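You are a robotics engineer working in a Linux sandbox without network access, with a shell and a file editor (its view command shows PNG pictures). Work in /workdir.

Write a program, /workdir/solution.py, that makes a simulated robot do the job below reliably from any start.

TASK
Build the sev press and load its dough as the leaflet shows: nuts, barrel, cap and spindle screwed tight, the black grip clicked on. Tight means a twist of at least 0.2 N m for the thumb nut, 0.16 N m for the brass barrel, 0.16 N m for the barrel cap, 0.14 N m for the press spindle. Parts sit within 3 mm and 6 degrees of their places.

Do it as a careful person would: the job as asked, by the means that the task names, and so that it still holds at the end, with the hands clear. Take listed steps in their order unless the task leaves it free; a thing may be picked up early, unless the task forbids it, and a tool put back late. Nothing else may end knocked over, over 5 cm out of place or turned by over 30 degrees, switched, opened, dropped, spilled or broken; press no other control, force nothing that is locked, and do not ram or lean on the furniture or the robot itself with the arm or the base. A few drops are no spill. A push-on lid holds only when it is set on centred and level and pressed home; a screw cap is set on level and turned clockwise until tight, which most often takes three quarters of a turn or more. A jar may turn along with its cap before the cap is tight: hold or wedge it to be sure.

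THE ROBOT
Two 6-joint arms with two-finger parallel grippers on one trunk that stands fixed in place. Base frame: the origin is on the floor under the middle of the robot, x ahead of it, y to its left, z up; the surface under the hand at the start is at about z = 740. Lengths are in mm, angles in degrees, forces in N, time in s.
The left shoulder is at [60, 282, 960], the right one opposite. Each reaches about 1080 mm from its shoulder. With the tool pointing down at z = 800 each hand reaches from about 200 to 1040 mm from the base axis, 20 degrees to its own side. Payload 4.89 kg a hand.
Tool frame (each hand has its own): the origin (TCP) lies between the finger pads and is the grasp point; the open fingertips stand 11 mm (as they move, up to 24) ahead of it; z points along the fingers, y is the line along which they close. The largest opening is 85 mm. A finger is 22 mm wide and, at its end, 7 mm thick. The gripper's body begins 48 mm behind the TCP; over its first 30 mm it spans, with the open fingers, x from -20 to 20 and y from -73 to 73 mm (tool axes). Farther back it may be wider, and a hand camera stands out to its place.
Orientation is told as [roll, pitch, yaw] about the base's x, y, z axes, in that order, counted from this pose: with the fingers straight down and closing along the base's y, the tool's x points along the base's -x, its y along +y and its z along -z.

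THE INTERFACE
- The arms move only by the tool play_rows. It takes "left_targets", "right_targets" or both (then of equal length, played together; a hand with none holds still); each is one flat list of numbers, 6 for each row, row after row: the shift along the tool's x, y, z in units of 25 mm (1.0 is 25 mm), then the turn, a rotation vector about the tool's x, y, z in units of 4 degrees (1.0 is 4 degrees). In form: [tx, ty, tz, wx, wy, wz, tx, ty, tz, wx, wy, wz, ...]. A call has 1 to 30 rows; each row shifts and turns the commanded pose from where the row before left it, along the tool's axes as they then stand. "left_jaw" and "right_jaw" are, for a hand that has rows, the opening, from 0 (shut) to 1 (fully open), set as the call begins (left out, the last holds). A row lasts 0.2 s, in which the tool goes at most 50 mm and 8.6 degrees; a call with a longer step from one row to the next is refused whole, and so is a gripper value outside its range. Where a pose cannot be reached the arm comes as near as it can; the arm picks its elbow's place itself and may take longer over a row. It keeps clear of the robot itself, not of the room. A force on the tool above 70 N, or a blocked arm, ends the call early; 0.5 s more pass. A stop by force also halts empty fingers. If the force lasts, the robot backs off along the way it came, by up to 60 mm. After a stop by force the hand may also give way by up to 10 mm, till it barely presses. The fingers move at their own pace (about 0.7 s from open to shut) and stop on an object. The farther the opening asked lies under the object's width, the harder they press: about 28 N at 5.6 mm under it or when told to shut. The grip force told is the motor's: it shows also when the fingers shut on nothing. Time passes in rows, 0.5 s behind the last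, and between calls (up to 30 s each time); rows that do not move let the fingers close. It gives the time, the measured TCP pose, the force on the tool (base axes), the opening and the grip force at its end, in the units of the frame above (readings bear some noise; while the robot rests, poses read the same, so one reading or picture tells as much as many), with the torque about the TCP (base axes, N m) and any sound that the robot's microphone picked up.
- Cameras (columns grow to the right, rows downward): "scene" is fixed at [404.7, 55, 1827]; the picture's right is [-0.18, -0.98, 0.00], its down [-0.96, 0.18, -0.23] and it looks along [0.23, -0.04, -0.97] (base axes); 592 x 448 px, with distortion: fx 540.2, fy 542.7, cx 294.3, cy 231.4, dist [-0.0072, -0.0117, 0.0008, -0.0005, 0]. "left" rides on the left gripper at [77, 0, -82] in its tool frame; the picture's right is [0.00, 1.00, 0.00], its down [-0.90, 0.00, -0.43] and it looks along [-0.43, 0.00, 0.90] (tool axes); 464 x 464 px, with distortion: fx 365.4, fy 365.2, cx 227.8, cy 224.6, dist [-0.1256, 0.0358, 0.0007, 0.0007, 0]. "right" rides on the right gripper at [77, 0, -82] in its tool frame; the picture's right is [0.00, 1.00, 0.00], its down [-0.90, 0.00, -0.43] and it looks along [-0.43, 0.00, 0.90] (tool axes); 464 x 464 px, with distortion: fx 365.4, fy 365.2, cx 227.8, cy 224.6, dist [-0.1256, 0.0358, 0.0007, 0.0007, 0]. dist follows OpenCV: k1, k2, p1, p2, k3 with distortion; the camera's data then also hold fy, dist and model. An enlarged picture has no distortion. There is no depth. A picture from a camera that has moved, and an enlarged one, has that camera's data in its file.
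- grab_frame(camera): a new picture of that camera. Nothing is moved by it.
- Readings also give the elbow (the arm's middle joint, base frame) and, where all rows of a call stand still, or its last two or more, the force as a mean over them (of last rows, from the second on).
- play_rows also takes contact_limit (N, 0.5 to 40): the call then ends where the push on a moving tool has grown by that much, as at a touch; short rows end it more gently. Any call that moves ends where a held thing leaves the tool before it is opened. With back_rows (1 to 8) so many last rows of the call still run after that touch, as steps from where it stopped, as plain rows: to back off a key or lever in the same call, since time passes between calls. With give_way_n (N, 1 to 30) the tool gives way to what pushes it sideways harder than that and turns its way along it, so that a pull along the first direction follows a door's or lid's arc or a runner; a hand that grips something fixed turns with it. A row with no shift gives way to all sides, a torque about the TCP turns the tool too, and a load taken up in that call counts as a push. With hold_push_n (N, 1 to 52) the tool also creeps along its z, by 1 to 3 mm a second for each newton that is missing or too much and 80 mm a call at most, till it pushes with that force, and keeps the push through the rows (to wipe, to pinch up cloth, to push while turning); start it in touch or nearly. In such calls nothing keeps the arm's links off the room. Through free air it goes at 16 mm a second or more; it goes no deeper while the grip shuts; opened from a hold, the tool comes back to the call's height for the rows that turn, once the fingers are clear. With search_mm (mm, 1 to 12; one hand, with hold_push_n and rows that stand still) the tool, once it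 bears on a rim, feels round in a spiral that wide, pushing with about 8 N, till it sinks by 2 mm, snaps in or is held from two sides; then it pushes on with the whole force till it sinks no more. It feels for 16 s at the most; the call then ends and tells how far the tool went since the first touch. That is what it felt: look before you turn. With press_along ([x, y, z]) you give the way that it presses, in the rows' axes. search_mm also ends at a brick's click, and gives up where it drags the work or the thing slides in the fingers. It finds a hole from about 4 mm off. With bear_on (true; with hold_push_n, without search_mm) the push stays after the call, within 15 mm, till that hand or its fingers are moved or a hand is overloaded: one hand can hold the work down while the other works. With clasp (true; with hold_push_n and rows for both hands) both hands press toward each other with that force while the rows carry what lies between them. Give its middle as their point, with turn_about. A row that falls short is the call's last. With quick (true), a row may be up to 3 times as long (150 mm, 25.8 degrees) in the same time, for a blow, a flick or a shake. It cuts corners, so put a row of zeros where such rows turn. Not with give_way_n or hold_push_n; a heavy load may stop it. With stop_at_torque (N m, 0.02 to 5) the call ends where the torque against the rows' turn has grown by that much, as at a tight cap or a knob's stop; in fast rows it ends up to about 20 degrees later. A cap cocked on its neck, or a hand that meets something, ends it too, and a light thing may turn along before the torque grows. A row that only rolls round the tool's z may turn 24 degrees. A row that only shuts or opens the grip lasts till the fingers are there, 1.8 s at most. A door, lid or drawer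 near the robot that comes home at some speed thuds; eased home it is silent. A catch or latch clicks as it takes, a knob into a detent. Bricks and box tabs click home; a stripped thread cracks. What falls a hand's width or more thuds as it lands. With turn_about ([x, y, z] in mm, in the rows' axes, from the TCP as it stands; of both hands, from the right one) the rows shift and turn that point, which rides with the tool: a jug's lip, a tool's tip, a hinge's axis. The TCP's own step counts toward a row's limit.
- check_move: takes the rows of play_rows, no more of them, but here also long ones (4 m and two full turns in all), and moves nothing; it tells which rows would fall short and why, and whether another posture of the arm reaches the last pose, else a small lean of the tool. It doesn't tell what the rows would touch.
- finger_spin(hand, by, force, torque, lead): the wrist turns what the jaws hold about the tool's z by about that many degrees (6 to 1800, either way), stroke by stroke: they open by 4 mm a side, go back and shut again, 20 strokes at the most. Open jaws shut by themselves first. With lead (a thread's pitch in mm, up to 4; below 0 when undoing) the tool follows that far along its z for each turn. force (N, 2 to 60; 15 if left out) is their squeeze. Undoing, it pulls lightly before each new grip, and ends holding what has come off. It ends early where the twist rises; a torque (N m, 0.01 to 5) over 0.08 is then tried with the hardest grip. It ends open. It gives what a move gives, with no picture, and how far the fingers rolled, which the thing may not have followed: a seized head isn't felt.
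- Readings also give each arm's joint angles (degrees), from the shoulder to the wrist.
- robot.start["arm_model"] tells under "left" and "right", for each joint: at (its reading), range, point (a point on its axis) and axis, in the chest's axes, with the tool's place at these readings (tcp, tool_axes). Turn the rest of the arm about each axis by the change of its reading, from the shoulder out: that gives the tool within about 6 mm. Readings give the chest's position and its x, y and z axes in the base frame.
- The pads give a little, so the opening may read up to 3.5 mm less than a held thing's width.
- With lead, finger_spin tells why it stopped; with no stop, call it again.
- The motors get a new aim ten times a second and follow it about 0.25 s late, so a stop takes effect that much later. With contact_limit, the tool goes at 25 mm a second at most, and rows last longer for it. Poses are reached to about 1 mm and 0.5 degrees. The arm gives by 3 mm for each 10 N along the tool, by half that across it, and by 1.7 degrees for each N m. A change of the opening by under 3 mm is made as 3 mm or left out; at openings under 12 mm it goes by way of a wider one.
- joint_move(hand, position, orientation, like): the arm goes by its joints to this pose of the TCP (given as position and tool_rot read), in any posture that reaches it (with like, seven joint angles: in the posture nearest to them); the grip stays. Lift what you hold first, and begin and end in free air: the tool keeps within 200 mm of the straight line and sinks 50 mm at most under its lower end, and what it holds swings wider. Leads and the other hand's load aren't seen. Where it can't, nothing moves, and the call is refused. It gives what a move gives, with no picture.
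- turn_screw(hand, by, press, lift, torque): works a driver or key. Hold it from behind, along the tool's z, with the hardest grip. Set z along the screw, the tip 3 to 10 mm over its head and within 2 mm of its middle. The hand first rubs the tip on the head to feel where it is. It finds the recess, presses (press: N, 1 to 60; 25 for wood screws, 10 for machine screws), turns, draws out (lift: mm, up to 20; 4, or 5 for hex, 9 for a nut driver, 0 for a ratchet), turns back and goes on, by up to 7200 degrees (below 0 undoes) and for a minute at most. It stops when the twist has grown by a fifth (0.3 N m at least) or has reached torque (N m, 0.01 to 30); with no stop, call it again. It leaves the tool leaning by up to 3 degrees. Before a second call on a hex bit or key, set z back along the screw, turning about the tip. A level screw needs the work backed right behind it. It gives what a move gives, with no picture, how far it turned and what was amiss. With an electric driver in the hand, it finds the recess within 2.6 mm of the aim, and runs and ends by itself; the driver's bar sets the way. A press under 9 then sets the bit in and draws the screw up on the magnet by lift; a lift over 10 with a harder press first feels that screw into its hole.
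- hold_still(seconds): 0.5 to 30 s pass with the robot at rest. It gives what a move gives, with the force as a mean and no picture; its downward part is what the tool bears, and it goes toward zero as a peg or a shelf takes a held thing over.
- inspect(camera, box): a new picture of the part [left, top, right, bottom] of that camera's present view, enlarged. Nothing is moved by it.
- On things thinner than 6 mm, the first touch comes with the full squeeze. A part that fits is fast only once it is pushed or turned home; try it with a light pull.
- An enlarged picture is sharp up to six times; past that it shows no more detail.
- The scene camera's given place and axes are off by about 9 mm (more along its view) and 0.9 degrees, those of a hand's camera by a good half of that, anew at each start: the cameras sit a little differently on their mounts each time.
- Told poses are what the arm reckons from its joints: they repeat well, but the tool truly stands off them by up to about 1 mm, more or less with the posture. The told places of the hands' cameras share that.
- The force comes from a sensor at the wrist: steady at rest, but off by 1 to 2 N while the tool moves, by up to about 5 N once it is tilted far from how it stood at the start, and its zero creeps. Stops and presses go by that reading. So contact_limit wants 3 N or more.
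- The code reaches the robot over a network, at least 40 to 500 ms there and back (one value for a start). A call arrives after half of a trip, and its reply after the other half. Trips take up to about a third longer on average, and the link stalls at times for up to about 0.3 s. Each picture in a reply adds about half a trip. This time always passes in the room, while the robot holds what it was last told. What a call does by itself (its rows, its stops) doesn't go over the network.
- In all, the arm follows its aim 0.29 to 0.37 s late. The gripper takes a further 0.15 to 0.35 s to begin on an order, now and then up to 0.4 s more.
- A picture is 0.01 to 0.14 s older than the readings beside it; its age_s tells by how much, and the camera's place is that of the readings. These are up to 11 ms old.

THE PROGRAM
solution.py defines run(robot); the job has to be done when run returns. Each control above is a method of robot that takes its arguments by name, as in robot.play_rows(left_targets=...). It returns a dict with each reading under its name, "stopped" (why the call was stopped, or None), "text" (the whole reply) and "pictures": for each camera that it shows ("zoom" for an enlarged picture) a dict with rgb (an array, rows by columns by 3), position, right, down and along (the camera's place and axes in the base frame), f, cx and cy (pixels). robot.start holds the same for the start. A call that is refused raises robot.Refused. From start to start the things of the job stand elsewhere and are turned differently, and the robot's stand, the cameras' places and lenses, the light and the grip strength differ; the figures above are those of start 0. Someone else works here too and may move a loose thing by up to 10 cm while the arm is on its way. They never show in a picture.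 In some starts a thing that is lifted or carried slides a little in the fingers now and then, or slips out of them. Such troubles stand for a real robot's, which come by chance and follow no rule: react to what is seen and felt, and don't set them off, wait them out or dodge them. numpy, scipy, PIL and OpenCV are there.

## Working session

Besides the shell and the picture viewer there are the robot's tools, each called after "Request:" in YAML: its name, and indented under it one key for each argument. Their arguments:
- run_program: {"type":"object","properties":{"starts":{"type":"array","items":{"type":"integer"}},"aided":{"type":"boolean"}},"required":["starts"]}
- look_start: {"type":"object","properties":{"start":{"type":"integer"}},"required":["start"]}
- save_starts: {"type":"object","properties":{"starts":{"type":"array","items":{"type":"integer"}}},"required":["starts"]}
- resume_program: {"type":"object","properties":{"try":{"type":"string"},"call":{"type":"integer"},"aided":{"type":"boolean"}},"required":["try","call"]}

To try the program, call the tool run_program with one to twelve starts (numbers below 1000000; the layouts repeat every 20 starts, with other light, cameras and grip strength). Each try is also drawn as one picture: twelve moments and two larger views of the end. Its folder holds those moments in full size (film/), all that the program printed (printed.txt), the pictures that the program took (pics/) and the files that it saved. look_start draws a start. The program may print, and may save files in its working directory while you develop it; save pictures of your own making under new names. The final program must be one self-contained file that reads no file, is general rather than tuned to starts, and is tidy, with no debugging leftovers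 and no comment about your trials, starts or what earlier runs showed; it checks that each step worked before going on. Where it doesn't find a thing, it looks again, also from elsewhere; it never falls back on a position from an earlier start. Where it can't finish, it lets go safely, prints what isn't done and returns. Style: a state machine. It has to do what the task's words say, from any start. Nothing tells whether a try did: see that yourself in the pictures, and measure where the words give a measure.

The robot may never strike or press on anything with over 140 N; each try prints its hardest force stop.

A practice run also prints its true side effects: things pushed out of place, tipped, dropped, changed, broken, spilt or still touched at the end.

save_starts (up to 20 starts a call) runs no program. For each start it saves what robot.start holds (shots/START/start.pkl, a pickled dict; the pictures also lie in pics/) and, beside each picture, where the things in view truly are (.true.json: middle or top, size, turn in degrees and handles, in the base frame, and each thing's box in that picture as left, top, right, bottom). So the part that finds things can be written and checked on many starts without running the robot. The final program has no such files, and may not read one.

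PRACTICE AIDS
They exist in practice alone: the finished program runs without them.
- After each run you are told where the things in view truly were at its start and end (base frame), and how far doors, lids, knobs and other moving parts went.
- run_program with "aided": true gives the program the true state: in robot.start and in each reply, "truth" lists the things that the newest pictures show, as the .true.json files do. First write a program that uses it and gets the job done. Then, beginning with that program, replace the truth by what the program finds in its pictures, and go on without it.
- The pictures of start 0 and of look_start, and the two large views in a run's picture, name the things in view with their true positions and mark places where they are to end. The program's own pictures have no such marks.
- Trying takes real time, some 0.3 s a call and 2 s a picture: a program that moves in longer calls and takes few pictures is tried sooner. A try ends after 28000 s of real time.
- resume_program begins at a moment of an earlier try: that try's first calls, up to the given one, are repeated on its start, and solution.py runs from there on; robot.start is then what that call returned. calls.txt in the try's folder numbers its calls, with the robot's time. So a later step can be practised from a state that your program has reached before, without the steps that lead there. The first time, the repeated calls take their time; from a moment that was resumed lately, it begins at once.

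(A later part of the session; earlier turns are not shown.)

```bash
cd /workdir && cat src/i_job.py
```

```text
# ---------------------------------------------------------------- the job

MOST_VISITS = 8  # to any one state, for any one step
DOUGH_OPENING = 35.0  # holds the dough well under the force that dents it


class Job:
    """The state machine. Each state is a method that returns the next state."""

    def __init__(self, robot):
        self.robot, readings = robot, dict(robot.start)
        self.arms = [Arm(robot, name, readings) for name in ("left", "right")]
        self.arm, self.parked, self.calibrated = self.arms[0], set(), False
        self.world, self.steps, self.surveys = World(), list(STEPS), 0
        self.begin_step()

    def begin_step(self):
        self.visits = collections.Counter()
        self.part, self.views, self.grasp, self.mistaken = None, [], None, []
        self.at = None  # where over the base the part has been offered to its seat
        self.fast = False  # screwed tight or clicked on

    @property
    def step(self):
        return self.steps[0]

    def run(self):
        state = self.survey
        while state:
            self.visits[state] += 1
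            if self.visits[state] > MOST_VISITS:
                return self.give_up()
            try:
                state = state()
            except (Setback, self.robot.Refused) as trouble:
                print(f"{self.step.shape.name if self.steps else 'end'}: {trouble}")
                state = self.recover

    # Helpers

    def park(self, arm):
        if arm not in self.parked:
            self.world.travel(arm, Pose([450, 480 * arm.side, TABLE_HEIGHT + 330], TOOL_DOWN), FULL_OPENING)
            self.parked.add(arm)

    def work_with(self, arm):
        for other in self.arms:
            if other is not arm:
                self.park(other)
        self.parked.discard(arm)
        self.arm = arm

    def seat_foot(self, height):
        return self.world.press.pose.apply(self.at + height * EZ)

    def withdraw(self, distance=APPROACH):
        """Draws the open hand back along its fingers."""
        if self.arm.move(backed_off(self.arm.pose, distance), shift=12):
            raise Setback("the hand is caught")

    def see_press(self, views, occluders):
        """Takes the press's pose anew from views of the hand at work."""
        press = self.world.press
        seen = best_fit(press.shape, views, [press.pose], shift_grid(6, 0, 0.7), 0.8, occluders=occluders,
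                        leeway=(5, 5, 0.3, 0.05, 0.05, 3))
        if seen.score < 0.3:
            raise Setback("the press is not where it was")
        press.pose = Pose(seen.pose.p, turn(EZ, bearing(seen.pose.R[:, 0])))

    def see_seat(self, view, occluders):
        """Where over the base the seat's axis is; the cradle and all on it have a little play."""
        if self.step.seat is BASE:
            return self.step.at
        fitted = self.world.fitted
        seat = next(item for item in fitted if item.shape is self.step.seat)
        seen = fit(seat.shape, [view], seat.pose, (0.8, 0.5, 0.4, 0.3), leeway=(0.5, 0.5, 0.03, 0.02, 0.02, 0.5),
                   occluders=[*occluders, *[item for item in fitted if item is not seat]])
        trusted = seen.score > 0.4 and np.linalg.norm(seen.pose.p - seat.pose.p) < 1.5
        return self.world.press.pose.local((seen if trusted else seat).pose.p) * [1, 1, 0]

    def see_load(self, view):
        """Takes the pose of the part in the fingers anew; it may have slid."""
        arm, shape, expected = self.arm, self.step.shape, self.arm.held.pose
        firm = fit(shape, [view], expected, leeway=(0.2, 0.2, 0.2, 0.4, 0.4, 30))
        grasped = arm.pose.apply([0, 0, fingertip_lead(arm.opening) - 5])
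        guesses = [Pose(grasped + slid * arm.pose.axis, turn(arm.pose.R[:, 1], tipped)) @ expected.moved(-grasped)
                   @ Pose(R=turn(EZ, yaw)) for slid in range(-4, 13, 2) for tipped in (0, -5, 5, -11, 11, -20, 20)
                   for yaw in ((0, -10, 10) if shape is GRIP else (0,))]
        loose = best_fit(shape, [view], guesses, shift_grid(7, 0, 0.5), 0.6, 6, prior=expected,
                         leeway=(8, 2, 8, 2, 15, 30), axes=arm.pose.R)
        seen = loose if loose.score > firm.score + 0.08 and loose.support > firm.support else firm
        if seen.score < 0.3:
            raise Setback("the part does not show in the fingers")
        arm.load = Item(shape, arm.pose.inverse() @ seen.pose)

    # Finding

    def survey(self):
        """Looks over the whole table and finds all that is still loose."""
        world = self.world
        if self.calibrated:
            for arm in self.arms:
                self.park(arm)
        views = survey_views(self.arms, self.visits[self.survey] - 1)
        self.parked = set()
        if not self.calibrated:
            self.calibrate_cameras(views)
        top = TopView(views)
        world.press = top.find_press(world.press.shape, world.press.pose)
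        world.furniture = top.find_furniture()
        for item in world.fitted + world.furniture:
            top.explain(item)
        world.cloths = top.find_cloths()
        world.loose = top.find_parts([step.shape for step in self.steps], self.mistaken)
        self.part = self.at = None
        return self.locate

    def calibrate_cameras(self, views):
        world, top = self.world, TopView(views)
        world.press, world.furniture = top.find_press(BASE), top.find_furniture()
        self.parked = {self.arms[0]}  # the survey ends with it well aside
        for arm in reversed(self.arms):
            self.work_with(arm)
            guess = Pose([*world.press.pose.p[:2], TABLE_HEIGHT], turn(EZ, bearing(world.press.pose.R[:, 0])))
            mount, base = calibrate(calibration_views(world, arm), guess)
            if base.score < 0.55:
                raise Setback("the base does not show well enough to set the camera by")
            arm.mount, world.press = mount, base
            for view in views:
                if view.hand == arm.name:
                    view.camera = view.told.nudged(mount)
        self.calibrated = True

    def locate(self):
        """Looks closely at the part from two sides, and chooses the hand and the grasp."""
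        world, shape = self.world, self.step.shape
        candidates = [item for item in world.loose if item.shape is shape]
        if not candidates:
            self.mistaken = []
            raise Setback("it is not in sight")
        if self.part not in candidates:
            self.part = max(candidates, key=lambda item: item.score - stances(item)[0].tilt / 100)
        part = self.part
        arms = sorted(self.arms, key=lambda arm: arm.side * (world.press.pose.p[1] - part.middle[1]))
        able = [arm for arm in arms if can_finish(world, arm, self.step) and reaches(arm, part.middle)]
        self.work_with((able + [arm for arm in arms if reaches(arm, part.middle)] + arms)[0])
        spins = ((60, -60), (150, 30), (-30, -150))[(self.visits[self.locate] - 1) % 3]
        self.views = []
        for pose in world.viewpoints(self.arm, part.middle, 105, spins[::1 if self.arm.spin > np.mean(spins) else -1]):
            world.travel(self.arm, pose, FULL_OPENING)
            self.views.append(self.arm.look(part.middle, shape.reach + 18))
        seen = recognise(part, self.views, world.around(part))
        if seen.score < 0.42:
            self.mistaken.append(part)
            raise Setback("it is not where it was seen")
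        part.pose, part.score = seen.pose, seen.score
        return self.pick

    # Moving a part

    def choose_grasp(self):
        """A grasp to fit the part with, or else one to set it down upright, or lying, where there is room."""
        world, arm, part, step = self.world, self.arm, self.part, self.step
        grasp = plan_grasp(world, arm, part, 0, step.lean,
                           lambda load, band: plan_fitting(world, arm, step, load, band.width))
        if grasp:
            return grasp, self.fit_part
        spots = world.free_spots(self.arms, part.shape.reach)
        for tilt in resting_tilts(part.shape):
            grasp = plan_grasp(world, arm, part, tilt, 58,
                               lambda load, band: plan_setting_down(world, arm, spots, load, band.width, tilt))
            if grasp:
                return grasp, self.set_down
        raise Setback("there is no way to take it")

    def pick(self):
        world, arm, part = self.world, self.arm, self.part
        grasp, next_state = self.choose_grasp()
        shape, near = part.shape, world.around(part)
        world.travel(arm, backed_off(grasp.pose @ grasp.hold.inverse(), APPROACH), grasp.opening)
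        if abs(arm.opening - grasp.opening) > 2:
            arm.set_jaws(grasp.opening)
        view = arm.look(part.middle, shape.reach + 8)
        pose = fit(shape, self.views + [view], grasp.pose, (0.8, 0.5, 0.3, 0.3), occluders=near).pose
        if fit(shape, [view], pose, (0.7, 0.4, 0.3), leeway=(0.5,) * 6, occluders=near).score < 0.3:
            return self.locate
        tool = pose @ grasp.hold.inverse()
        arm.settle(backed_off(tool, APPROACH), 0.8)
        left = arm.creep(tool)
        if left > 2.5:
            raise Setback("the fingers met something on the way down")
        arm.settle(backed_off(tool, left + 0.5 if left > 1 else 0))
        miss = arm.pose.local(tool.p) * [1, 0, 1]
        arm.set_jaws(DOUGH_OPENING if shape is DOUGH else 0)
        if not arm.holding or abs(arm.opening - grasp.band.width) > 4.5:
            raise Setback("the fingers did not close on it")
        world.loose.remove(part)
        arm.load, self.grasp, self.at = Item(shape, grasp.hold.moved(miss)), grasp, None
        if arm.move(arm.pose.moved(28 * EZ), shift=7) or not arm.holding:
            raise Setback("it did not come up with the hand")
        return next_state

    def set_down(self):
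        """Puts the held part on the bare table, to take it anew."""
        world, arm, shape = self.world, self.arm, self.step.shape
        spots = world.free_spots(self.arms, shape.reach)
        plans = (plan_setting_down(world, arm, spots, arm.load, arm.opening, tilt)
                 for tilt in resting_tilts(shape) + [180])
        tool = next(filter(None, plans), None)
        if tool is None:
            raise Setback("there is no way to set it down")
        world.travel(arm, tool.moved(25 * EZ))
        self.see_load(arm.look(arm.held.middle, shape.reach + 12))
        tool = tool.moved((TABLE_HEIGHT - Item(shape, tool @ arm.load.pose).lowest) * EZ)
        lift = least_lift(world, arm, tool, arm.opening, 12) or 0
        if arm.creep(tool.moved((lift or -1.5) * EZ), slack=5) > 12:
            raise Setback("something lies on the spot for it")
        self.part = arm.held
        arm.let_go(RELEASE_ROOM + 4)
        world.loose.append(self.part)
        self.withdraw()
        return self.locate

    def fit_part(self):
        """Brings the held part over its seat, looks at both, and lowers it till it sits."""
        world, arm, step = self.world, self.arm, self.step
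        above = plan_fitting(world, arm, step, arm.load, arm.opening)
        if above is None:
            return self.set_down
        world.travel(arm, above)
        between = (arm.held.middle + world.press.pose.apply(step.at + step.entry * EZ)) / 2
        close = arm.look(between, min(step.shape.reach, 45) + 22)
        self.see_load(close)
        self.see_press([arm.look(world.press.middle, 110), close], [arm.held])
        self.at, held = self.see_seat(close, [arm.held]), arm.held
        R = swing(held.pose.axis, EZ) @ held.pose.R
        if step.shape is CRADLE:
            R = turn(EZ, wrap(bearing(world.press.pose.R[:, 0]) - bearing(R[:, 0]), CRADLE.period)) @ R
        tool = Pose(self.seat_foot(step.rest), R) @ arm.load.pose.inverse()
        lift = least_lift(world, arm, tool, arm.opening, step.drop + 1)
        if lift is None:
            return self.set_down
        if step.shape is DISH:
            arm.settle(tool.moved((hover_height(world, step) - step.rest - 10) * EZ), 1.5)
        arm.settle(tool.moved((step.entry + 6 - step.rest) * EZ), 0.4)
        if not self.lower(tool.moved(lift * EZ), expect_touch=lift < 0.6):
            arm.move(tool.moved((step.entry + 15 - step.rest) * EZ), shift=8)
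            return self.fit_part if self.visits[self.fit_part] % 3 else self.set_down
        if step.thread:
            return self.start_thread
        arm.let_go(RELEASE_ROOM)
        self.withdraw()
        return self.click if step.shape is GRIP else self.check

    def lower(self, goal, expect_touch):
        """Lowers the held part into its seat, feeling round if it catches. Tells whether it got there."""
        arm, step = self.arm, self.step
        beyond = 2.5 if expect_touch else 0.0
        for feeling in (False, True):
            if feeling:
                arm.play([STILL] * 2, hold_push_n=5, search_mm=3, press_along=self.downward())
            past_entry = self.seat_foot(step.entry - 3)[2] - arm.held.pose.p[2]
            if goal.p[2] - arm.pose.p[2] + 6 < past_entry < -1:
                arm.creep(arm.pose.moved(past_entry * EZ))
            place = arm.pose if feeling else goal
            arm.creep(Pose([*place.p[:2], goal.p[2] - beyond], goal.R), slack=beyond + 2.2)
            if not arm.holding:
                raise Setback("it slipped out of the fingers")
            if arm.pose.p[2] - goal.p[2] < 2.2:
                return True
        return False

    def downward(self):
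        return (-self.arm.load.pose.axis).round(4).tolist()

    # Fastening

    def start_thread(self):
        """Presses and turns the part till a light pull shows that its thread has taken."""
        arm, down = self.arm, self.downward()
        rows = [np.r_[0, 0, 0, 7.5 * np.array(down)]] * round(first_turn(arm.load) / 7.5)
        push = dict(hold_push_n=3.5, press_along=down, turn_about=arm.load.pose.p.round(2).tolist())
        for feeling in (False, True):
            if feeling:
                arm.play([-row for row in rows], turn_about=push["turn_about"])
                arm.creep(arm.pose.moved(-6 * EZ), slack=6)
                arm.play([STILL] * 2, hold_push_n=5, search_mm=3, press_along=down)
            arm.play([STILL] + rows, **push)
            self.part = arm.held
            arm.move(arm.pose.moved(3.5 * EZ), shift=0.5, contact_limit=5)
            if not arm.holding:
                raise Setback("it slipped out of the fingers")
            if arm.held.pose.p[2] - self.part.pose.p[2] < 1.3:
                straight = arm.load.pose.tilt > 176 and not feeling
                arm.let_go(RELEASE_ROOM + 1)
                if straight:
                    return self.screw
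                self.withdraw()
                return self.check
        arm.move(arm.pose.moved(20 * EZ), shift=7)
        return self.fit_part if self.visits[self.fit_part] % 3 else self.set_down

    def screw(self):
        """Turns the part, stroke by stroke, till it is tight."""
        arm, step, thread = self.arm, self.step, self.step.thread
        width = BANDS[step.shape][0].width
        height = np.clip(self.world.press.pose.local(self.part.pose.p)[2], step.home, step.rest)
        turned, snug, idle = 0.0, False, []
        while turned < 360 * (thread.length / thread.pitch + 2.5):
            foot = self.seat_foot(max(height - thread.pitch * turned / 360, step.home))
            tool = arm.spun(coaxial_pose(step.shape, foot), SPIN_LIMIT - 3)
            if np.linalg.norm(arm.pose.p - tool.p) > 12:
                self.world.travel(arm, backed_off(tool, APPROACH), width + 12)
                if arm.creep(tool) > 2.5:
                    raise Setback("the fingers met something on the way down")
            elif arm.move(tool):
                raise Setback("the open hand was stopped")
            arm.settle(tool, 0.7)
            idle.append(arm.twist)
            arm.set_jaws(0)
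            if abs(arm.opening - width) > 4.5:
                raise Setback("it is not between the fingers")
            spin = arm.spin
            if not snug:
                snug = bool(arm.play(rolls(2 * SPIN_LIMIT - 6), hold_push_n=3, stop_at_torque=0.18))
            if snug:
                snug = self.tighten(np.mean(idle))
            turned += max(spin - arm.spin, 90)
            arm.let_go(width + 10 - arm.opening)
            if self.fast:
                break
        self.withdraw()
        return self.check

    def tighten(self, zero):
        """Turns on by small steps to well over the twist asked. Tells whether the thread still feels snug."""
        arm, tight, twists = self.arm, self.step.thread.tight, []
        while arm.spin > 10 - SPIN_LIMIT:
            arm.play(rolls(4 if twists and twists[-1] > 0.09 else 7))
            twists.append(arm.twist - zero)
            slipping = sum(twist > 0.6 * tight for twist in twists) > 14 and sorted(twists)[-2] > 1.15 * tight
            if twists[-1] > tight + 0.085 or slipping:
                self.fast = True
                return True
            if len(twists) > 7 and max(twists[-8:]) < 0.09:
                return False
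        return True

    def click(self):
        """Presses the grip home with the shut fingertips."""
        arm, step = self.arm, self.step
        top = self.seat_foot(step.rest + GRIP.height)
        tool = arm.spun(Pose(top + fingertip_lead(0) * EZ, TOOL_DOWN), np.clip(arm.spin, -140, 140))
        arm.move(tool.moved(14 * EZ), shift=12)
        arm.set_jaws(0)
        if arm.opening > 3 or arm.creep(tool.moved(-4 * EZ), slack=8) > 12:
            raise Setback("the fingertips did not reach its top")
        arm.heard = ""
        for force in (20, 35, 50):
            arm.play([STILL] * 10, hold_push_n=force)
            if "click" in arm.heard:
                self.fast = True
                break
        self.withdraw(20)
        return self.check if self.fast else self.try_grip

    def try_grip(self):
        """No click was heard: a light pull tells whether the grip is on all the same."""
        arm, width = self.arm, BANDS[GRIP][0].width
        tool = arm.spun(coaxial_pose(GRIP, self.seat_foot(self.step.home)), arm.spin)
        arm.set_jaws(width + 14)
        if arm.creep(tool) < 2.5:
            arm.set_jaws(0)
            before = arm.pose
            arm.move(before.moved(3 * EZ), shift=0.3, contact_limit=3)
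            self.fast = arm.pose.p[2] - before.p[2] < 1.2
            arm.move(before, shift=1, contact_limit=4)
            arm.let_go(RELEASE_ROOM)
        self.withdraw()
        return self.check

    # Checking, and getting out of trouble

    def check(self):
        """Looks whether the part sits in its place."""
        world, arm, step = self.world, self.arm, self.step
        shape, spin = step.shape, np.clip(arm.spin, -150, 150)
        for turned in (0, 100, 200):
            middle = self.seat_foot(step.home + shape.height / 2)
            pose = world.viewpoints(arm, middle, shape.height / 2 + 70, [wrap(spin - np.sign(spin) * turned, 320)])[0]
            if shape is DOUGH:  # it shows only from straight above the barrel
                pose = world.viewpoints(arm, middle - 60 * pose.R[:, 0], 105, [arm.posture(pose).spin])[0]
            world.travel(arm, pose, FULL_OPENING)
            view = arm.look(middle, shape.reach + 20)
            self.see_press([arm.look(world.press.middle, 110)], [Item(shape, Pose(self.seat_foot(step.home)))])
            home = Pose(self.seat_foot(step.home), world.press.pose.R)
            guesses = [home @ Pose(up * EZ, turn(EZ, yaw)) for up in np.arange(0, step.entry - step.home + 4, 2)
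                       for yaw in (range(0, 30, 5) if shape is GRIP else [0])]
            seen = best_fit(shape, [view], guesses, shift_grid(2, 0, 0.5), 0.6, occluders=world.fitted, prior=home,
                            leeway=(0.3, 0.3, 30, 1, 1, 30))
            offset = seen.pose.p - home.p
            if seen.score < 0.35 or np.linalg.norm(offset[:2]) > 2.5 or seen.pose.tilt > 5:
                continue
            self.part = seen
            if step.thread and not self.fast:
                return self.screw
            if shape is GRIP and not self.fast:
                return self.click
            if abs(offset[2]) < 2.5:
                return self.next_step
        self.fast = False
        self.part = Item(shape, home)
        world.loose.append(self.part)
        self.at = None
        return self.locate

    def next_step(self):
        self.world.add_to_press(self.step.shape, self.at + self.step.home * EZ)
        print(f"{self.step.shape.name}: fitted")
        self.steps.pop(0)
        self.begin_step()
        return self.locate if self.steps else self.finish

    def recover(self):
        """Frees the hand after a setback and picks the state to go on with."""
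        arm = self.arm
        if arm.load and arm.holding:
            self.world.press.score = 0
            if arm.creep(arm.pose.moved(20 * EZ), limit=8) < 15:
                return self.set_down
        arm.let_go(12)
        if arm.pose.p[2] < TABLE_HEIGHT + self.world.press.shape.height + 60:
            arm.creep(backed_off(arm.pose, APPROACH), limit=10)
        if not self.steps:
            return self.finish
        offered, self.visits[self.check] = self.at is not None, self.visits[self.check]
        return self.check if offered and self.visits[self.recover] % 2 else self.survey

    def finish(self):
        for arm in self.arms:
            self.park(arm)
        print("The press is built and loaded.")

    def give_up(self):
        """Puts down what is held, clears the hands and tells what is left."""
        for action in (lambda: self.arm.load and self.arm.holding and self.set_down(),
                       *[functools.partial(self.park, arm) for arm in self.arms if not arm.load]):
            with contextlib.suppress(Setback, self.robot.Refused):
                action()
        print("Not done:", ", ".join(step.shape.name for step in self.steps) or "clearing the hands")


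def run(robot):
    Job(robot).run()
```

```bash
cd /workdir && cat dev.py data.py mock0.py last.sh both.sh t14.py; ls exp; cat exp/common.py
```

```text
import os,pickle,glob,json,time
for f in sorted(glob.glob('/workdir/src/[a-i]_*.py')): exec(compile(open(f).read(),f,'exec'))
from PIL import Image
class FakeArm:
    def __init__(s,d,mount=None,opening=85): s.name=d['h'];s.pose=Pose(d['p'],d['R']);s.opening=opening;s.mount=np.zeros(6) if mount is None else mount
def overlay(v,items,z=1,occ=()):
    im=cv2.resize((np.sqrt(v.rgb/255.)*255).astype(np.uint8),None,fx=z,fy=z,interpolation=cv2.INTER_CUBIC)
    for it in items:
        P,uv,n=v.outline(it.shape,it.pose,occ)
        if not len(P): continue
        off,st=v.nearest_edges(uv,n,1.5)
        for u,o,s in zip(uv,off,st):
            cv2.circle(im,tuple(np.round(((u+.5)*z-.5)*16).astype(int)),14,(0,255,0) if abs(o)<1.3 and s>.4 else (255,0,255),-1,cv2.LINE_AA,4)
    return im
def grid(ims,cols,out,scale=1):
    ims=list(ims);H=max(i.shape[0] for i in ims);W=max(i.shape[1] for i in ims)
    ims=[np.pad(i,((0,H-i.shape[0]),(0,W-i.shape[1]),(0,0))) for i in ims]
    while len(ims)%cols: ims.append(ims[0]*0)
    im=np.vstack([np.hstack(ims[i:i+cols]) for i in range(0,len(ims),cols)])
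    if scale!=1: im=cv2.resize(im,None,fx=scale,fy=scale,interpolation=cv2.INTER_AREA)
    Image.fromarray(im).save(out)
NAMES={'press base':BASE,'catch dish':DISH,'leg sleeve':SLEEVE,'three-armed cradle':CRADLE,'steel die':DIE,'dough roll':DOUGH,'white piston':PISTON,'thumb nut':NUT,'brass barrel':BARREL,'barrel cap':CAP,'press spindle':SPINDLE,'black hand grip':GRIP}
def truth(s):
    T={}
    for c in ['scene','left','right']:
        for t in json.load(open(f'/workdir/shots/{s%20}/pics/000_{c}.true.json'))['things']: T[(t['name'],tuple(t['centre']))]=t
    return list(T.values())
class FakeRobot:
    def __init__(s,n=0): s.start=pickle.load(open(f'/workdir/shots/{n}/start.pkl','rb'))
exec(open('dev.py').read())
def unpack(d,mount=None):
    a=FakeArm(dict(h=d['h'],p=d['tp'],R=d['tR']),mount,d['w'])
    return View(dict(rgb=d['rgb'],position=d['p'],right=d['R'][:,0],down=d['R'][:,1],along=d['R'][:,2],f=d['f'],cx=d['c'][0],cy=d['c'][1]),a)
def data(s):
    return pickle.load(open(sorted(glob.glob(f'runs/*_start{s}/data.pkl'))[-1],'rb'))
def true_base(s):
    b=[t for t in truth(s) if t['name']=='press base'][0]
    return Pose([*b['centre'][:2],740],turn(EZ,b['yaw']))
LAYOUTS=[0,1,2,3,6,10,12,13,14,15,16,18]
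LOOSE=[DISH,SLEEVE,SLEEVE,SLEEVE,CRADLE,NUT,NUT,NUT,DIE,BARREL,DOUGH,PISTON,CAP,SPINDLE,GRIP]
def mounts(s):
    f=f'v/mount{s}.pkl'
    if not os.path.exists(f):
        D=data(s);pickle.dump({h:calibrate([unpack(d) for d in D['cal',h]],true_base(s))[0] for h in('left','right')},open(f,'wb'))
    return pickle.load(open(f,'rb'))
def survey(s):
    M=mounts(s);return [unpack(d,M[d['h']]) for d in data(s)['survey']]
def true_middle(t):
    c=np.array(t['centre'])
    return c-turn(EZ,t['yaw'])@[0,15,0] if 'cradle' in t['name'] else c
def report(s,parts):
    out=[]
    for t in truth(s):
        sh=NAMES.get(t['name'])
        if sh in(None,BASE): continue
        c=[p for p in parts if p.shape is sh]
        if not c: out.append(f'{sh.name} MISSING');continue
        p=min(c,key=lambda p:np.linalg.norm(p.middle-true_middle(t)));e=np.linalg.norm(p.middle-true_middle(t))
        dt=min(abs(p.pose.tilt-t['tilt']),abs(180-p.pose.tilt-t['tilt']) if sh in(SLEEVE,DOUGH,PISTON) else 999)
        out.append(f"{sh.name.split()[-1]} {p.score*100:.0f}"+(f"[e{e:.0f} t{p.pose.tilt:.0f}/{t['tilt']}]" if e>5 or dt>8 else ''))
    print('   ',' '.join(out))
SHAPES={s.name:s for s in list(NAMES.values())+[BOARD,HOLDER,RAILS,LEAFLET]}
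def found(s): return [Item(SHAPES[n],Pose(p,R),sc) for n,p,R,sc in pickle.load(open(f'v/found{s}.pkl','rb'))]
# kinematic mock: catches crashes and refused rows before a real try
import numpy as np,pickle,runpy,sys
from scipy.spatial.transform import Rotation as Rot
R0=np.diag([-1.,1,-1])
class Refused(Exception): pass
class M:
    Refused=Refused
    def __init__(s,n):
        s.start=pickle.load(open(f'/workdir/shots/{n}/start.pkl','rb'));s.r={k:v for k,v in s.start.items()};s.r.update(stopped=None,text='',truth=[]);s.t=0
    def rep(s):
        s.r['t']=round(s.t,1)
        for h in('left','right'): s.r[h+'_mean force']=[0,0,0]
        return dict(s.r)
    def play_rows(s,**k):
        for h in('left','right'):
            if h+'_targets' not in k: continue
            rows=np.array(k[h+'_targets']).reshape(-1,6)*([25]*3+[4]*3);assert 1<=len(rows)<=30
            p=np.array(s.r[h+'_position'],float);R=Rot.from_euler('xyz',s.r[h+'_tool_rot'],degrees=True).as_matrix()@R0
            q=3 if k.get('quick') else 1
            for w in rows:
                roll=not np.any(w[:5])
                if np.linalg.norm(w[:3])>50*q or np.linalg.norm(w[3:])>max(8.6*q,24*roll): raise Refused(str(w))
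                p=p+R@w[:3];R=R@Rot.from_rotvec(w[3:],degrees=True).as_matrix()
            s.r[h+'_position']=p.round(1).tolist();s.r[h+'_tool_rot']=Rot.from_matrix(R@R0).as_euler('xyz',degrees=True).round(1).tolist()
            if h+'_jaw' in k: assert 0<=k[h+'_jaw']<=1;s.r[h+'_gripper_width']=85*k[h+'_jaw']
        s.t+=.9+.2*len(rows);return s.rep()
    def hold_still(s,seconds): s.t+=seconds+.3;return s.rep()
    def grab_frame(s,camera): return s.rep()
    def inspect(s,camera,box): return dict(s.rep(),pictures={'zoom':s.start['pictures'][camera]})
m=M(int(sys.argv[1]));runpy.run_path('solution.py')['run'](m);print('mock time',m.t)
#!/bin/bash
# last.sh DIR|'' : tidy print of a run
d=${1:-$(ls -d /workdir/runs/* | tail -1)}
sed 's/stopped in row//; s/; the commanded.*//; s/the force on the tool changed by as much as was asked/touch/; s/(right hand)//; s/(left hand)//' $d/printed.txt | cut -c1-${2:-215}
#!/bin/bash
export OMP_NUM_THREADS=1 OPENBLAS_NUM_THREADS=1; (python $1 0 1 2 3 6 10 > v/o1.txt 2>&1 & python $1 12 13 14 15 16 18 > v/o2.txt 2>&1; wait); cat v/o1.txt v/o2.txt
exec(open('data.py').read())
import sys
for s in map(int,sys.argv[1:]):
    M=mounts(s);out=[];K=found(s);ims=[];R=[]
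    for t,L in data(s)['close']:
        vs=[unpack(d,M[d['h']]) for d in L];sh=NAMES[t['name']];c=true_middle(t);t0=time.time()
        near=[i for i in K if i.shape not in(BOARD,LEAFLET,RAILS) and i.gap(c)<70 and np.linalg.norm(i.middle-c)>20]
        it=polish(identify(sh,vs,c+[3,-4,0],12,747,0.75,near,8),vs,.75,near);R.append((sh.name,it.pose.p,it.pose.R,it.score,L,M))
        lo,hi=it.cloud[:,2].min(),it.cloud[:,2].max()
        out.append(f"{sh.name.split()[-1]} {it.score*100:.0f} e{np.linalg.norm(it.middle-c):.1f} t{it.pose.tilt:.0f}/{t['tilt']} {time.time()-t0:.0f}s")
        ims+=[cv2.resize(overlay(v,[it],1,near),(300,300),interpolation=cv2.INTER_AREA) for v in vs]
    pickle.dump(R,open(f'v/fits{s}.pkl','wb'))
    print(s,' | '.join(out));grid(ims,len(ims),f'v/close{s}.png')
collect.py
common.py
e1.py
e2.py
e3.py
e4.py

# ---- experiment helpers
import pickle
class X:
    def __init__(s,robot):
        import pickle
        s.robot=robot
        s.rd=dict(robot.start)
        if 'arm_model' not in robot.start or 'left' not in robot.start.get('pictures',{}):
            st=pickle.load(open('/workdir/shots/0/start.pkl','rb'))
            for k in ('arm_model','pictures','chest position'): robot.start[k]=st[k]
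        s.L=Arm(robot,'left',s.rd);s.R=Arm(robot,'right',s.rd)
    def say(s,a,tag):
        r=s.rd;h=a.name
        print(f"{tag}: t{r['t']} p{r[h+'_position']} r{r[h+'_tool_rot']} F{r[h+'_ft_force']} T{r[h+'_ft_torque']} w{r[h+'_gripper_width']} g{r[h+'_gripper_force']} stop={r['stopped']}", r.pop('heard',''))
    def text(s): print('   TEXT',s.rd['text'][:700].replace('\n',' | '))
    def truth(s):
        T={}
        for c in ('scene',):
            for t in s.robot.grab_frame(camera=c)['truth']: T[t['name'],tuple(t['centre'])]=t
        return list(T.values())
    def show(s,name,near=None):
        for t in s.truth():
            if name in t['name']: print('   TRUE',t['name'],t['centre'],t.get('yaw'),t.get('tilt'),t.get('foot_top_z'))
    def over(s,a,p,yaw,z=930,opening=None):
        q=a.pose
        P=[]
        if q.p[2]<z-1: P+=a.line(q,Pose([q.p[0],q.p[1],z],q.R))
        P+=a.line(P[-1] if P else q,Pose([p[0],p[1],z],tool_rotation(yaw)))
        a.follow(P,opening)
    def pick(s,a,p,tipz,width,yaw,squeeze=None,slack=14):
        s.over(a,p,yaw,opening=min(85,width+slack))
        g=Pose([p[0],p[1],tipz+fingertip_lead(width)],tool_rotation(yaw))
        a.move(g.moved([0,0,15]));a.move(g,shift=8);a.settle(g)
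        a.set_jaws(width-8 if squeeze is None else width-squeeze);s.say(a,'gripped')
        a.move(g.moved([0,0,20]),shift=10)
        return g
    def lower(s,a,p,z,yaw,above=8,limit=4):
        s.over(a,p,yaw)
        g=Pose([p[0],p[1],z+above],tool_rotation(yaw))
        a.move(g.moved([0,0,10]));a.move(g,shift=5);a.settle(g);s.say(a,'above')
def things(n):
    import json
    T={}
    for c in ['scene','left','right']:
        for t in json.load(open(f'/workdir/shots/{n%20}/pics/000_{c}.true.json'))['things']: T[(t['name'],tuple(t['centre']))]=t
    return list(T.values())
def layout(robot):
    for n in range(20):
        st=pickle.load(open(f'/workdir/shots/{n}/start.pkl','rb'))
        if np.linalg.norm(np.array(st['left_position'])-robot.start['left_position'])<3: return n
```

View /workdir/start0/pics/000_scene.png

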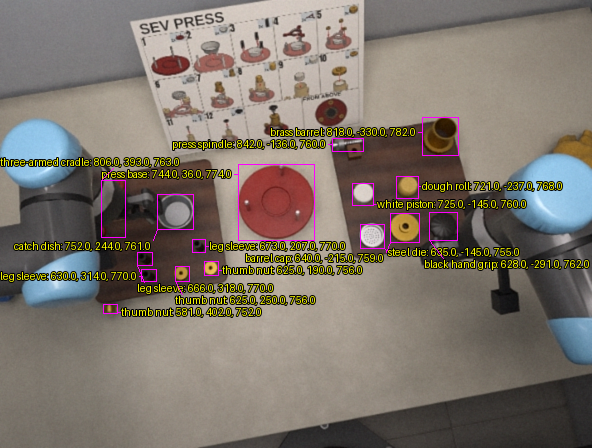

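```bash
cd /workdir && cat exp/collect.py; ls runs v | head -120; head -c 1500 shots/0/pics/000_scene.true.json; cat survey.txt | head -30
```

```text
import pickle,json,time
def pack(v): return dict(rgb=v.rgb,p=v.told.p,R=v.told.R,f=v.f,c=v.centre+.5,h=v.hand,tp=v.tool.p,tR=v.tool.R,w=2*v.fingers[3].low[1])
def things(n):
    T={}
    for c in ['scene','left','right']:
        for t in json.load(open(f'/workdir/shots/{n%20}/pics/000_{c}.true.json'))['things']: T[(t['name'],tuple(t['centre']))]=t
    return list(T.values())
def layout(robot):
    for n in range(20):
        st=pickle.load(open(f'/workdir/shots/{n}/start.pkl','rb'))
        if np.linalg.norm(np.array(st['left_position'])-robot.start['left_position'])<3: return n
def run(robot):
    rd=dict(robot.start);arms=[Arm(robot,h,rd) for h in('left','right')];W=World();out={}
    vs=survey_views(arms);out['survey']=[pack(v) for v in vs]
    tv=TopView(vs);W.press=[tv.find_base()];W.furniture=tv.find_furniture()
    T=things(layout(robot))
    for a in arms:
        cv=calibration_views(W,a);out['cal',a.name]=[pack(v) for v in cv]
        a.mount,b=calibrate(cv,Pose([*W.base.pose.p[:2],740],W.base.pose.R))
        print(a.name,len(cv),round(b.score,2),b.pose.p.round(1),a.mount[:3].round(1),'t',rd['t'])
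        out['mount',a.name]=a.mount
        for t in T:
            c=np.array(t['centre'])
            if (t['tilt']>2 or 'spindle' in t['name'] or 'die' in t['name'] or t is [u for u in T if 'nut' in u['name']][0]) and (c[1]>b.pose.p[1])==(a.side>0):
                L=[]
                for pose in W.viewpoints(a,c,110,(-60,60)):
                    W.travel(a,pose);L.append(pack(a.look(c,85 if 'cradle' in t['name'] else 55 if 'spindle' in t['name'] or 'barrel' in t['name'] else 42)))
                out.setdefault('close',[]).append((t,L))
        if a.side>0: W.travel(a,Pose([450,480,1080],TOOL_DOWN))
    pickle.dump(out,open('data.pkl','wb'))
runs:
002_start1
003_start18
003_start9
004_start9
005_start0
005_start6
006_start0
006_start1
006_start10
006_start11
006_start2
006_start3
006_start4
006_start5
006_start6
006_start7
006_start8
006_start9
007_start4
007_start9
008_start4
009_start4
010_start4
011_start4
012_start0
012_start1
012_start10
012_start6
013_start12
013_start13
013_start14
013_start15
013_start16
013_start18
013_start2
013_start3

v:
a.png
b.png
close0.png
close1.png
close10.png
close12.png
close13.png
close14.png
close15.png
close16.png
close18.png
close2.png
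close3.png
close6.png
fits0.pkl
fits1.pkl
fits10.pkl
fits12.pkl
fits13.pkl
fits14.pkl
fits15.pkl
fits16.pkl
fits18.pkl
fits2.pkl
fits3.pkl
fits6.pkl
found0.pkl
found1.pkl
found10.pkl
found12.pkl
found13.pkl
found14.pkl
found15.pkl
found16.pkl
found18.pkl
found2.pkl
found3.pkl
found6.pkl
mount0.pkl
mount1.pkl
mount10.pkl
mount12.pkl
mount13.pkl
mount14.pkl
mount15.pkl
mount16.pkl
mount18.pkl
mount2.pkl
mount3.pkl
mount6.pkl
o1.txt
o2.txt
sc0.png
sc1.png
sc2.png
sc3.png
sc4.png
top0.png
top1.png
top10.png
top12.png
top13.png
top14.png
top15.png
top16.png
top18.png
top2.png
top3.png
top6.png
{"time_s": 0.0, "things": [{"name": "press base", "centre": [744.0, 36.0, 774.0], "size": [160.0, 160.0, 68.0], "yaw": -112.0, "tilt": 0, "foot_top_z": [740.0, 808.0], "box": [238, 164, 314, 240]}, {"name": "catch dish", "centre": [752.0, 244.0, 761.0], "size": [74.0, 74.0, 24.0], "yaw": 102.0, "tilt": 0, "foot_top_z": [749.0, 773.0], "box": [157, 194, 193, 229]}, {"name": "leg sleeve", "centre": [673.0, 207.0, 770.0], "size": [18.0, 18.0, 42.0], "yaw": -170.0, "tilt": 0, "foot_top_z": [749.0, 791.0], "box": [192, 239, 205, 252]}, {"name": "leg sleeve", "centre": [630.0, 314.0, 770.0], "size": [18.0, 18.0, 42.0], "yaw": 122.0, "tilt": 0, "foot_top_z": [749.0, 791.0], "box": [141, 269, 156, 281]}, {"name": "leg sleeve", "centre": [666.0, 318.0, 770.0], "size": [18.0, 18.0, 42.0], "yaw": 6.0, "tilt": 0, "foot_top_z": [749.0, 791.0], "box": [137, 252, 152, 265]}, {"name": "three-armed cradle", "centre": [806.0, 393.0, 763.0], "size": [129.0, 115.0, 14.0], "yaw": -150.0, "tilt": 10, "foot_top_z": [741.0, 784.0], "box": [101, 180, 125, 237]}, {"name": "steel die", "centre": [635.0, -145.0, 755.0], "size": [49.0, 49.0, 12.0], "yaw": -90.0, "tilt": 0, "foot_top_z": [749.0, 761.0], "box": [360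, 224, 384, 248]}, {"name": "dough roll", "centre": [721.0, -237.0, 768.0], "size": [39.0, 39.0, 38.0], "yaw": 71.0, "tilt": 0, "foot_top_z": [749.0, 787.0], "box": [396, 176, 418, 198]}, {"name": "white piston", "centre": [725.0, -145.0, 760.0], "size": [41.0, 41.0, 22.0], "yaw": -90.0, "tilt":== 0 [670.7, 286.4, 1022.1] [519.9, -209.2, 1081.0] [ 404.7   55.  1827. ]
   press base [744.0, 36.0, 774.0] [160.0, 160.0, 68.0] -112.0 0 [740.0, 808.0] 
   catch dish [752.0, 244.0, 761.0] [74.0, 74.0, 24.0] 102.0 0 [749.0, 773.0] 
   leg sleeve [673.0, 207.0, 770.0] [18.0, 18.0, 42.0] -170.0 0 [749.0, 791.0] 
   leg sleeve [630.0, 314.0, 770.0] [18.0, 18.0, 42.0] 122.0 0 [749.0, 791.0] 
   leg sleeve [666.0, 318.0, 770.0] [18.0, 18.0, 42.0] 6.0 0 [749.0, 791.0] 
   three-armed cradle [806.0, 393.0, 763.0] [129.0, 115.0, 14.0] -150.0 10 [741.0, 784.0] 
   steel die [635.0, -145.0, 755.0] [49.0, 49.0, 12.0] -90.0 0 [749.0, 761.0] 
   dough roll [721.0, -237.0, 768.0] [39.0, 39.0, 38.0] 71.0 0 [749.0, 787.0] 
   white piston [725.0, -145.0, 760.0] [41.0, 41.0, 22.0] -90.0 0 [749.0, 771.0] 
   thumb nut [625.0, 190.0, 756.0] [26.0, 26.0, 15.0] -90.0 0 [749.0, 764.0] 
   thumb nut [625.0, 250.0, 756.0] [26.0, 26.0, 15.0] -90.0 0 [749.0, 764.0] 
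   thumb nut [581.0, 402.0, 752.0] [26.0, 26.0, 15.0] 87.0 90 [735.0, 769.0] 
   brass barrel [818.0, -330.0, 782.0] [64.0, 64.0, 66.0] -13.0 0 [749.0, 814.0] 
   barrel cap [640.0, -215.0, 759.0] [58.0, 58.0, 20.0] -172.0 0 [749.0, 769.0] 
   press spindle [842.0, -136.0, 760.0] [26.0, 26.0, 68.0] -86.0 79 [741.0, 779.0] 
   black hand grip [628.0, -291.0, 762.0] [56.0, 56.0, 26.0] 83.0 0 [749.0, 775.0] 
== 1 [605.6, 318.6, 1019.6] [611.6, -190.7, 1090.3] [ 461.6  -21.4 1794. ]
   press base [753.0, 146.0, 774.0] [160.0, 160.0, 68.0] -88.0 0 [740.0, 808.0] 
   catch dish [815.0, 310.0, 761.0] [74.0, 74.0, 24.0] -90.0 0 [749.0, 773.0] 
   leg sleeve [683.0, 310.0, 770.0] [18.0, 18.0, 42.0] 170.0 0 [749.0, 791.0] 
   leg sleeve [720.0, 323.0, 770.0] [18.0, 18.0, 42.0] 148.0 0 [749.0, 791.0] 
   leg sleeve [847.0, 374.0, 770.0] [18.0, 18.0, 42.0] -102.0 0 [749.0, 791.0] 
   three-armed cradle [691.0, 516.0, 756.0] [129.0, 115.0, 14.0] -12.0 0 [749.0, 763.0] 
   steel die [611.0, -56.0, 755.0] [49.0, 49.0, 12.0] -47.0 0 [749.0, 761.0] 
   dough roll [747.0, -254.0, 768.0] [39.0, 39.0, 38.0] 178.0 0 [749.0, 787.0] 
   white piston [725.0, -45.0, 760.0] [41.0, 41.0, 22.0] -90.0 0 [749.0, 771.0] 
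   thumb nut [613.0, 246.0, 752.0] [26.0, 26.0, 15.0] 4.0 90 [735.0, 769.0] 
   thumb nut [625.0, 350.0, 756.0] [26.0, 26.0, 15.0] -90.0 0 [749.0, 764.0] 
   thumb nut [625.0, 410.0, 756.0] [26.0, 26.0, 15.0] -90.0 0 [749.0, 764.0] 
```

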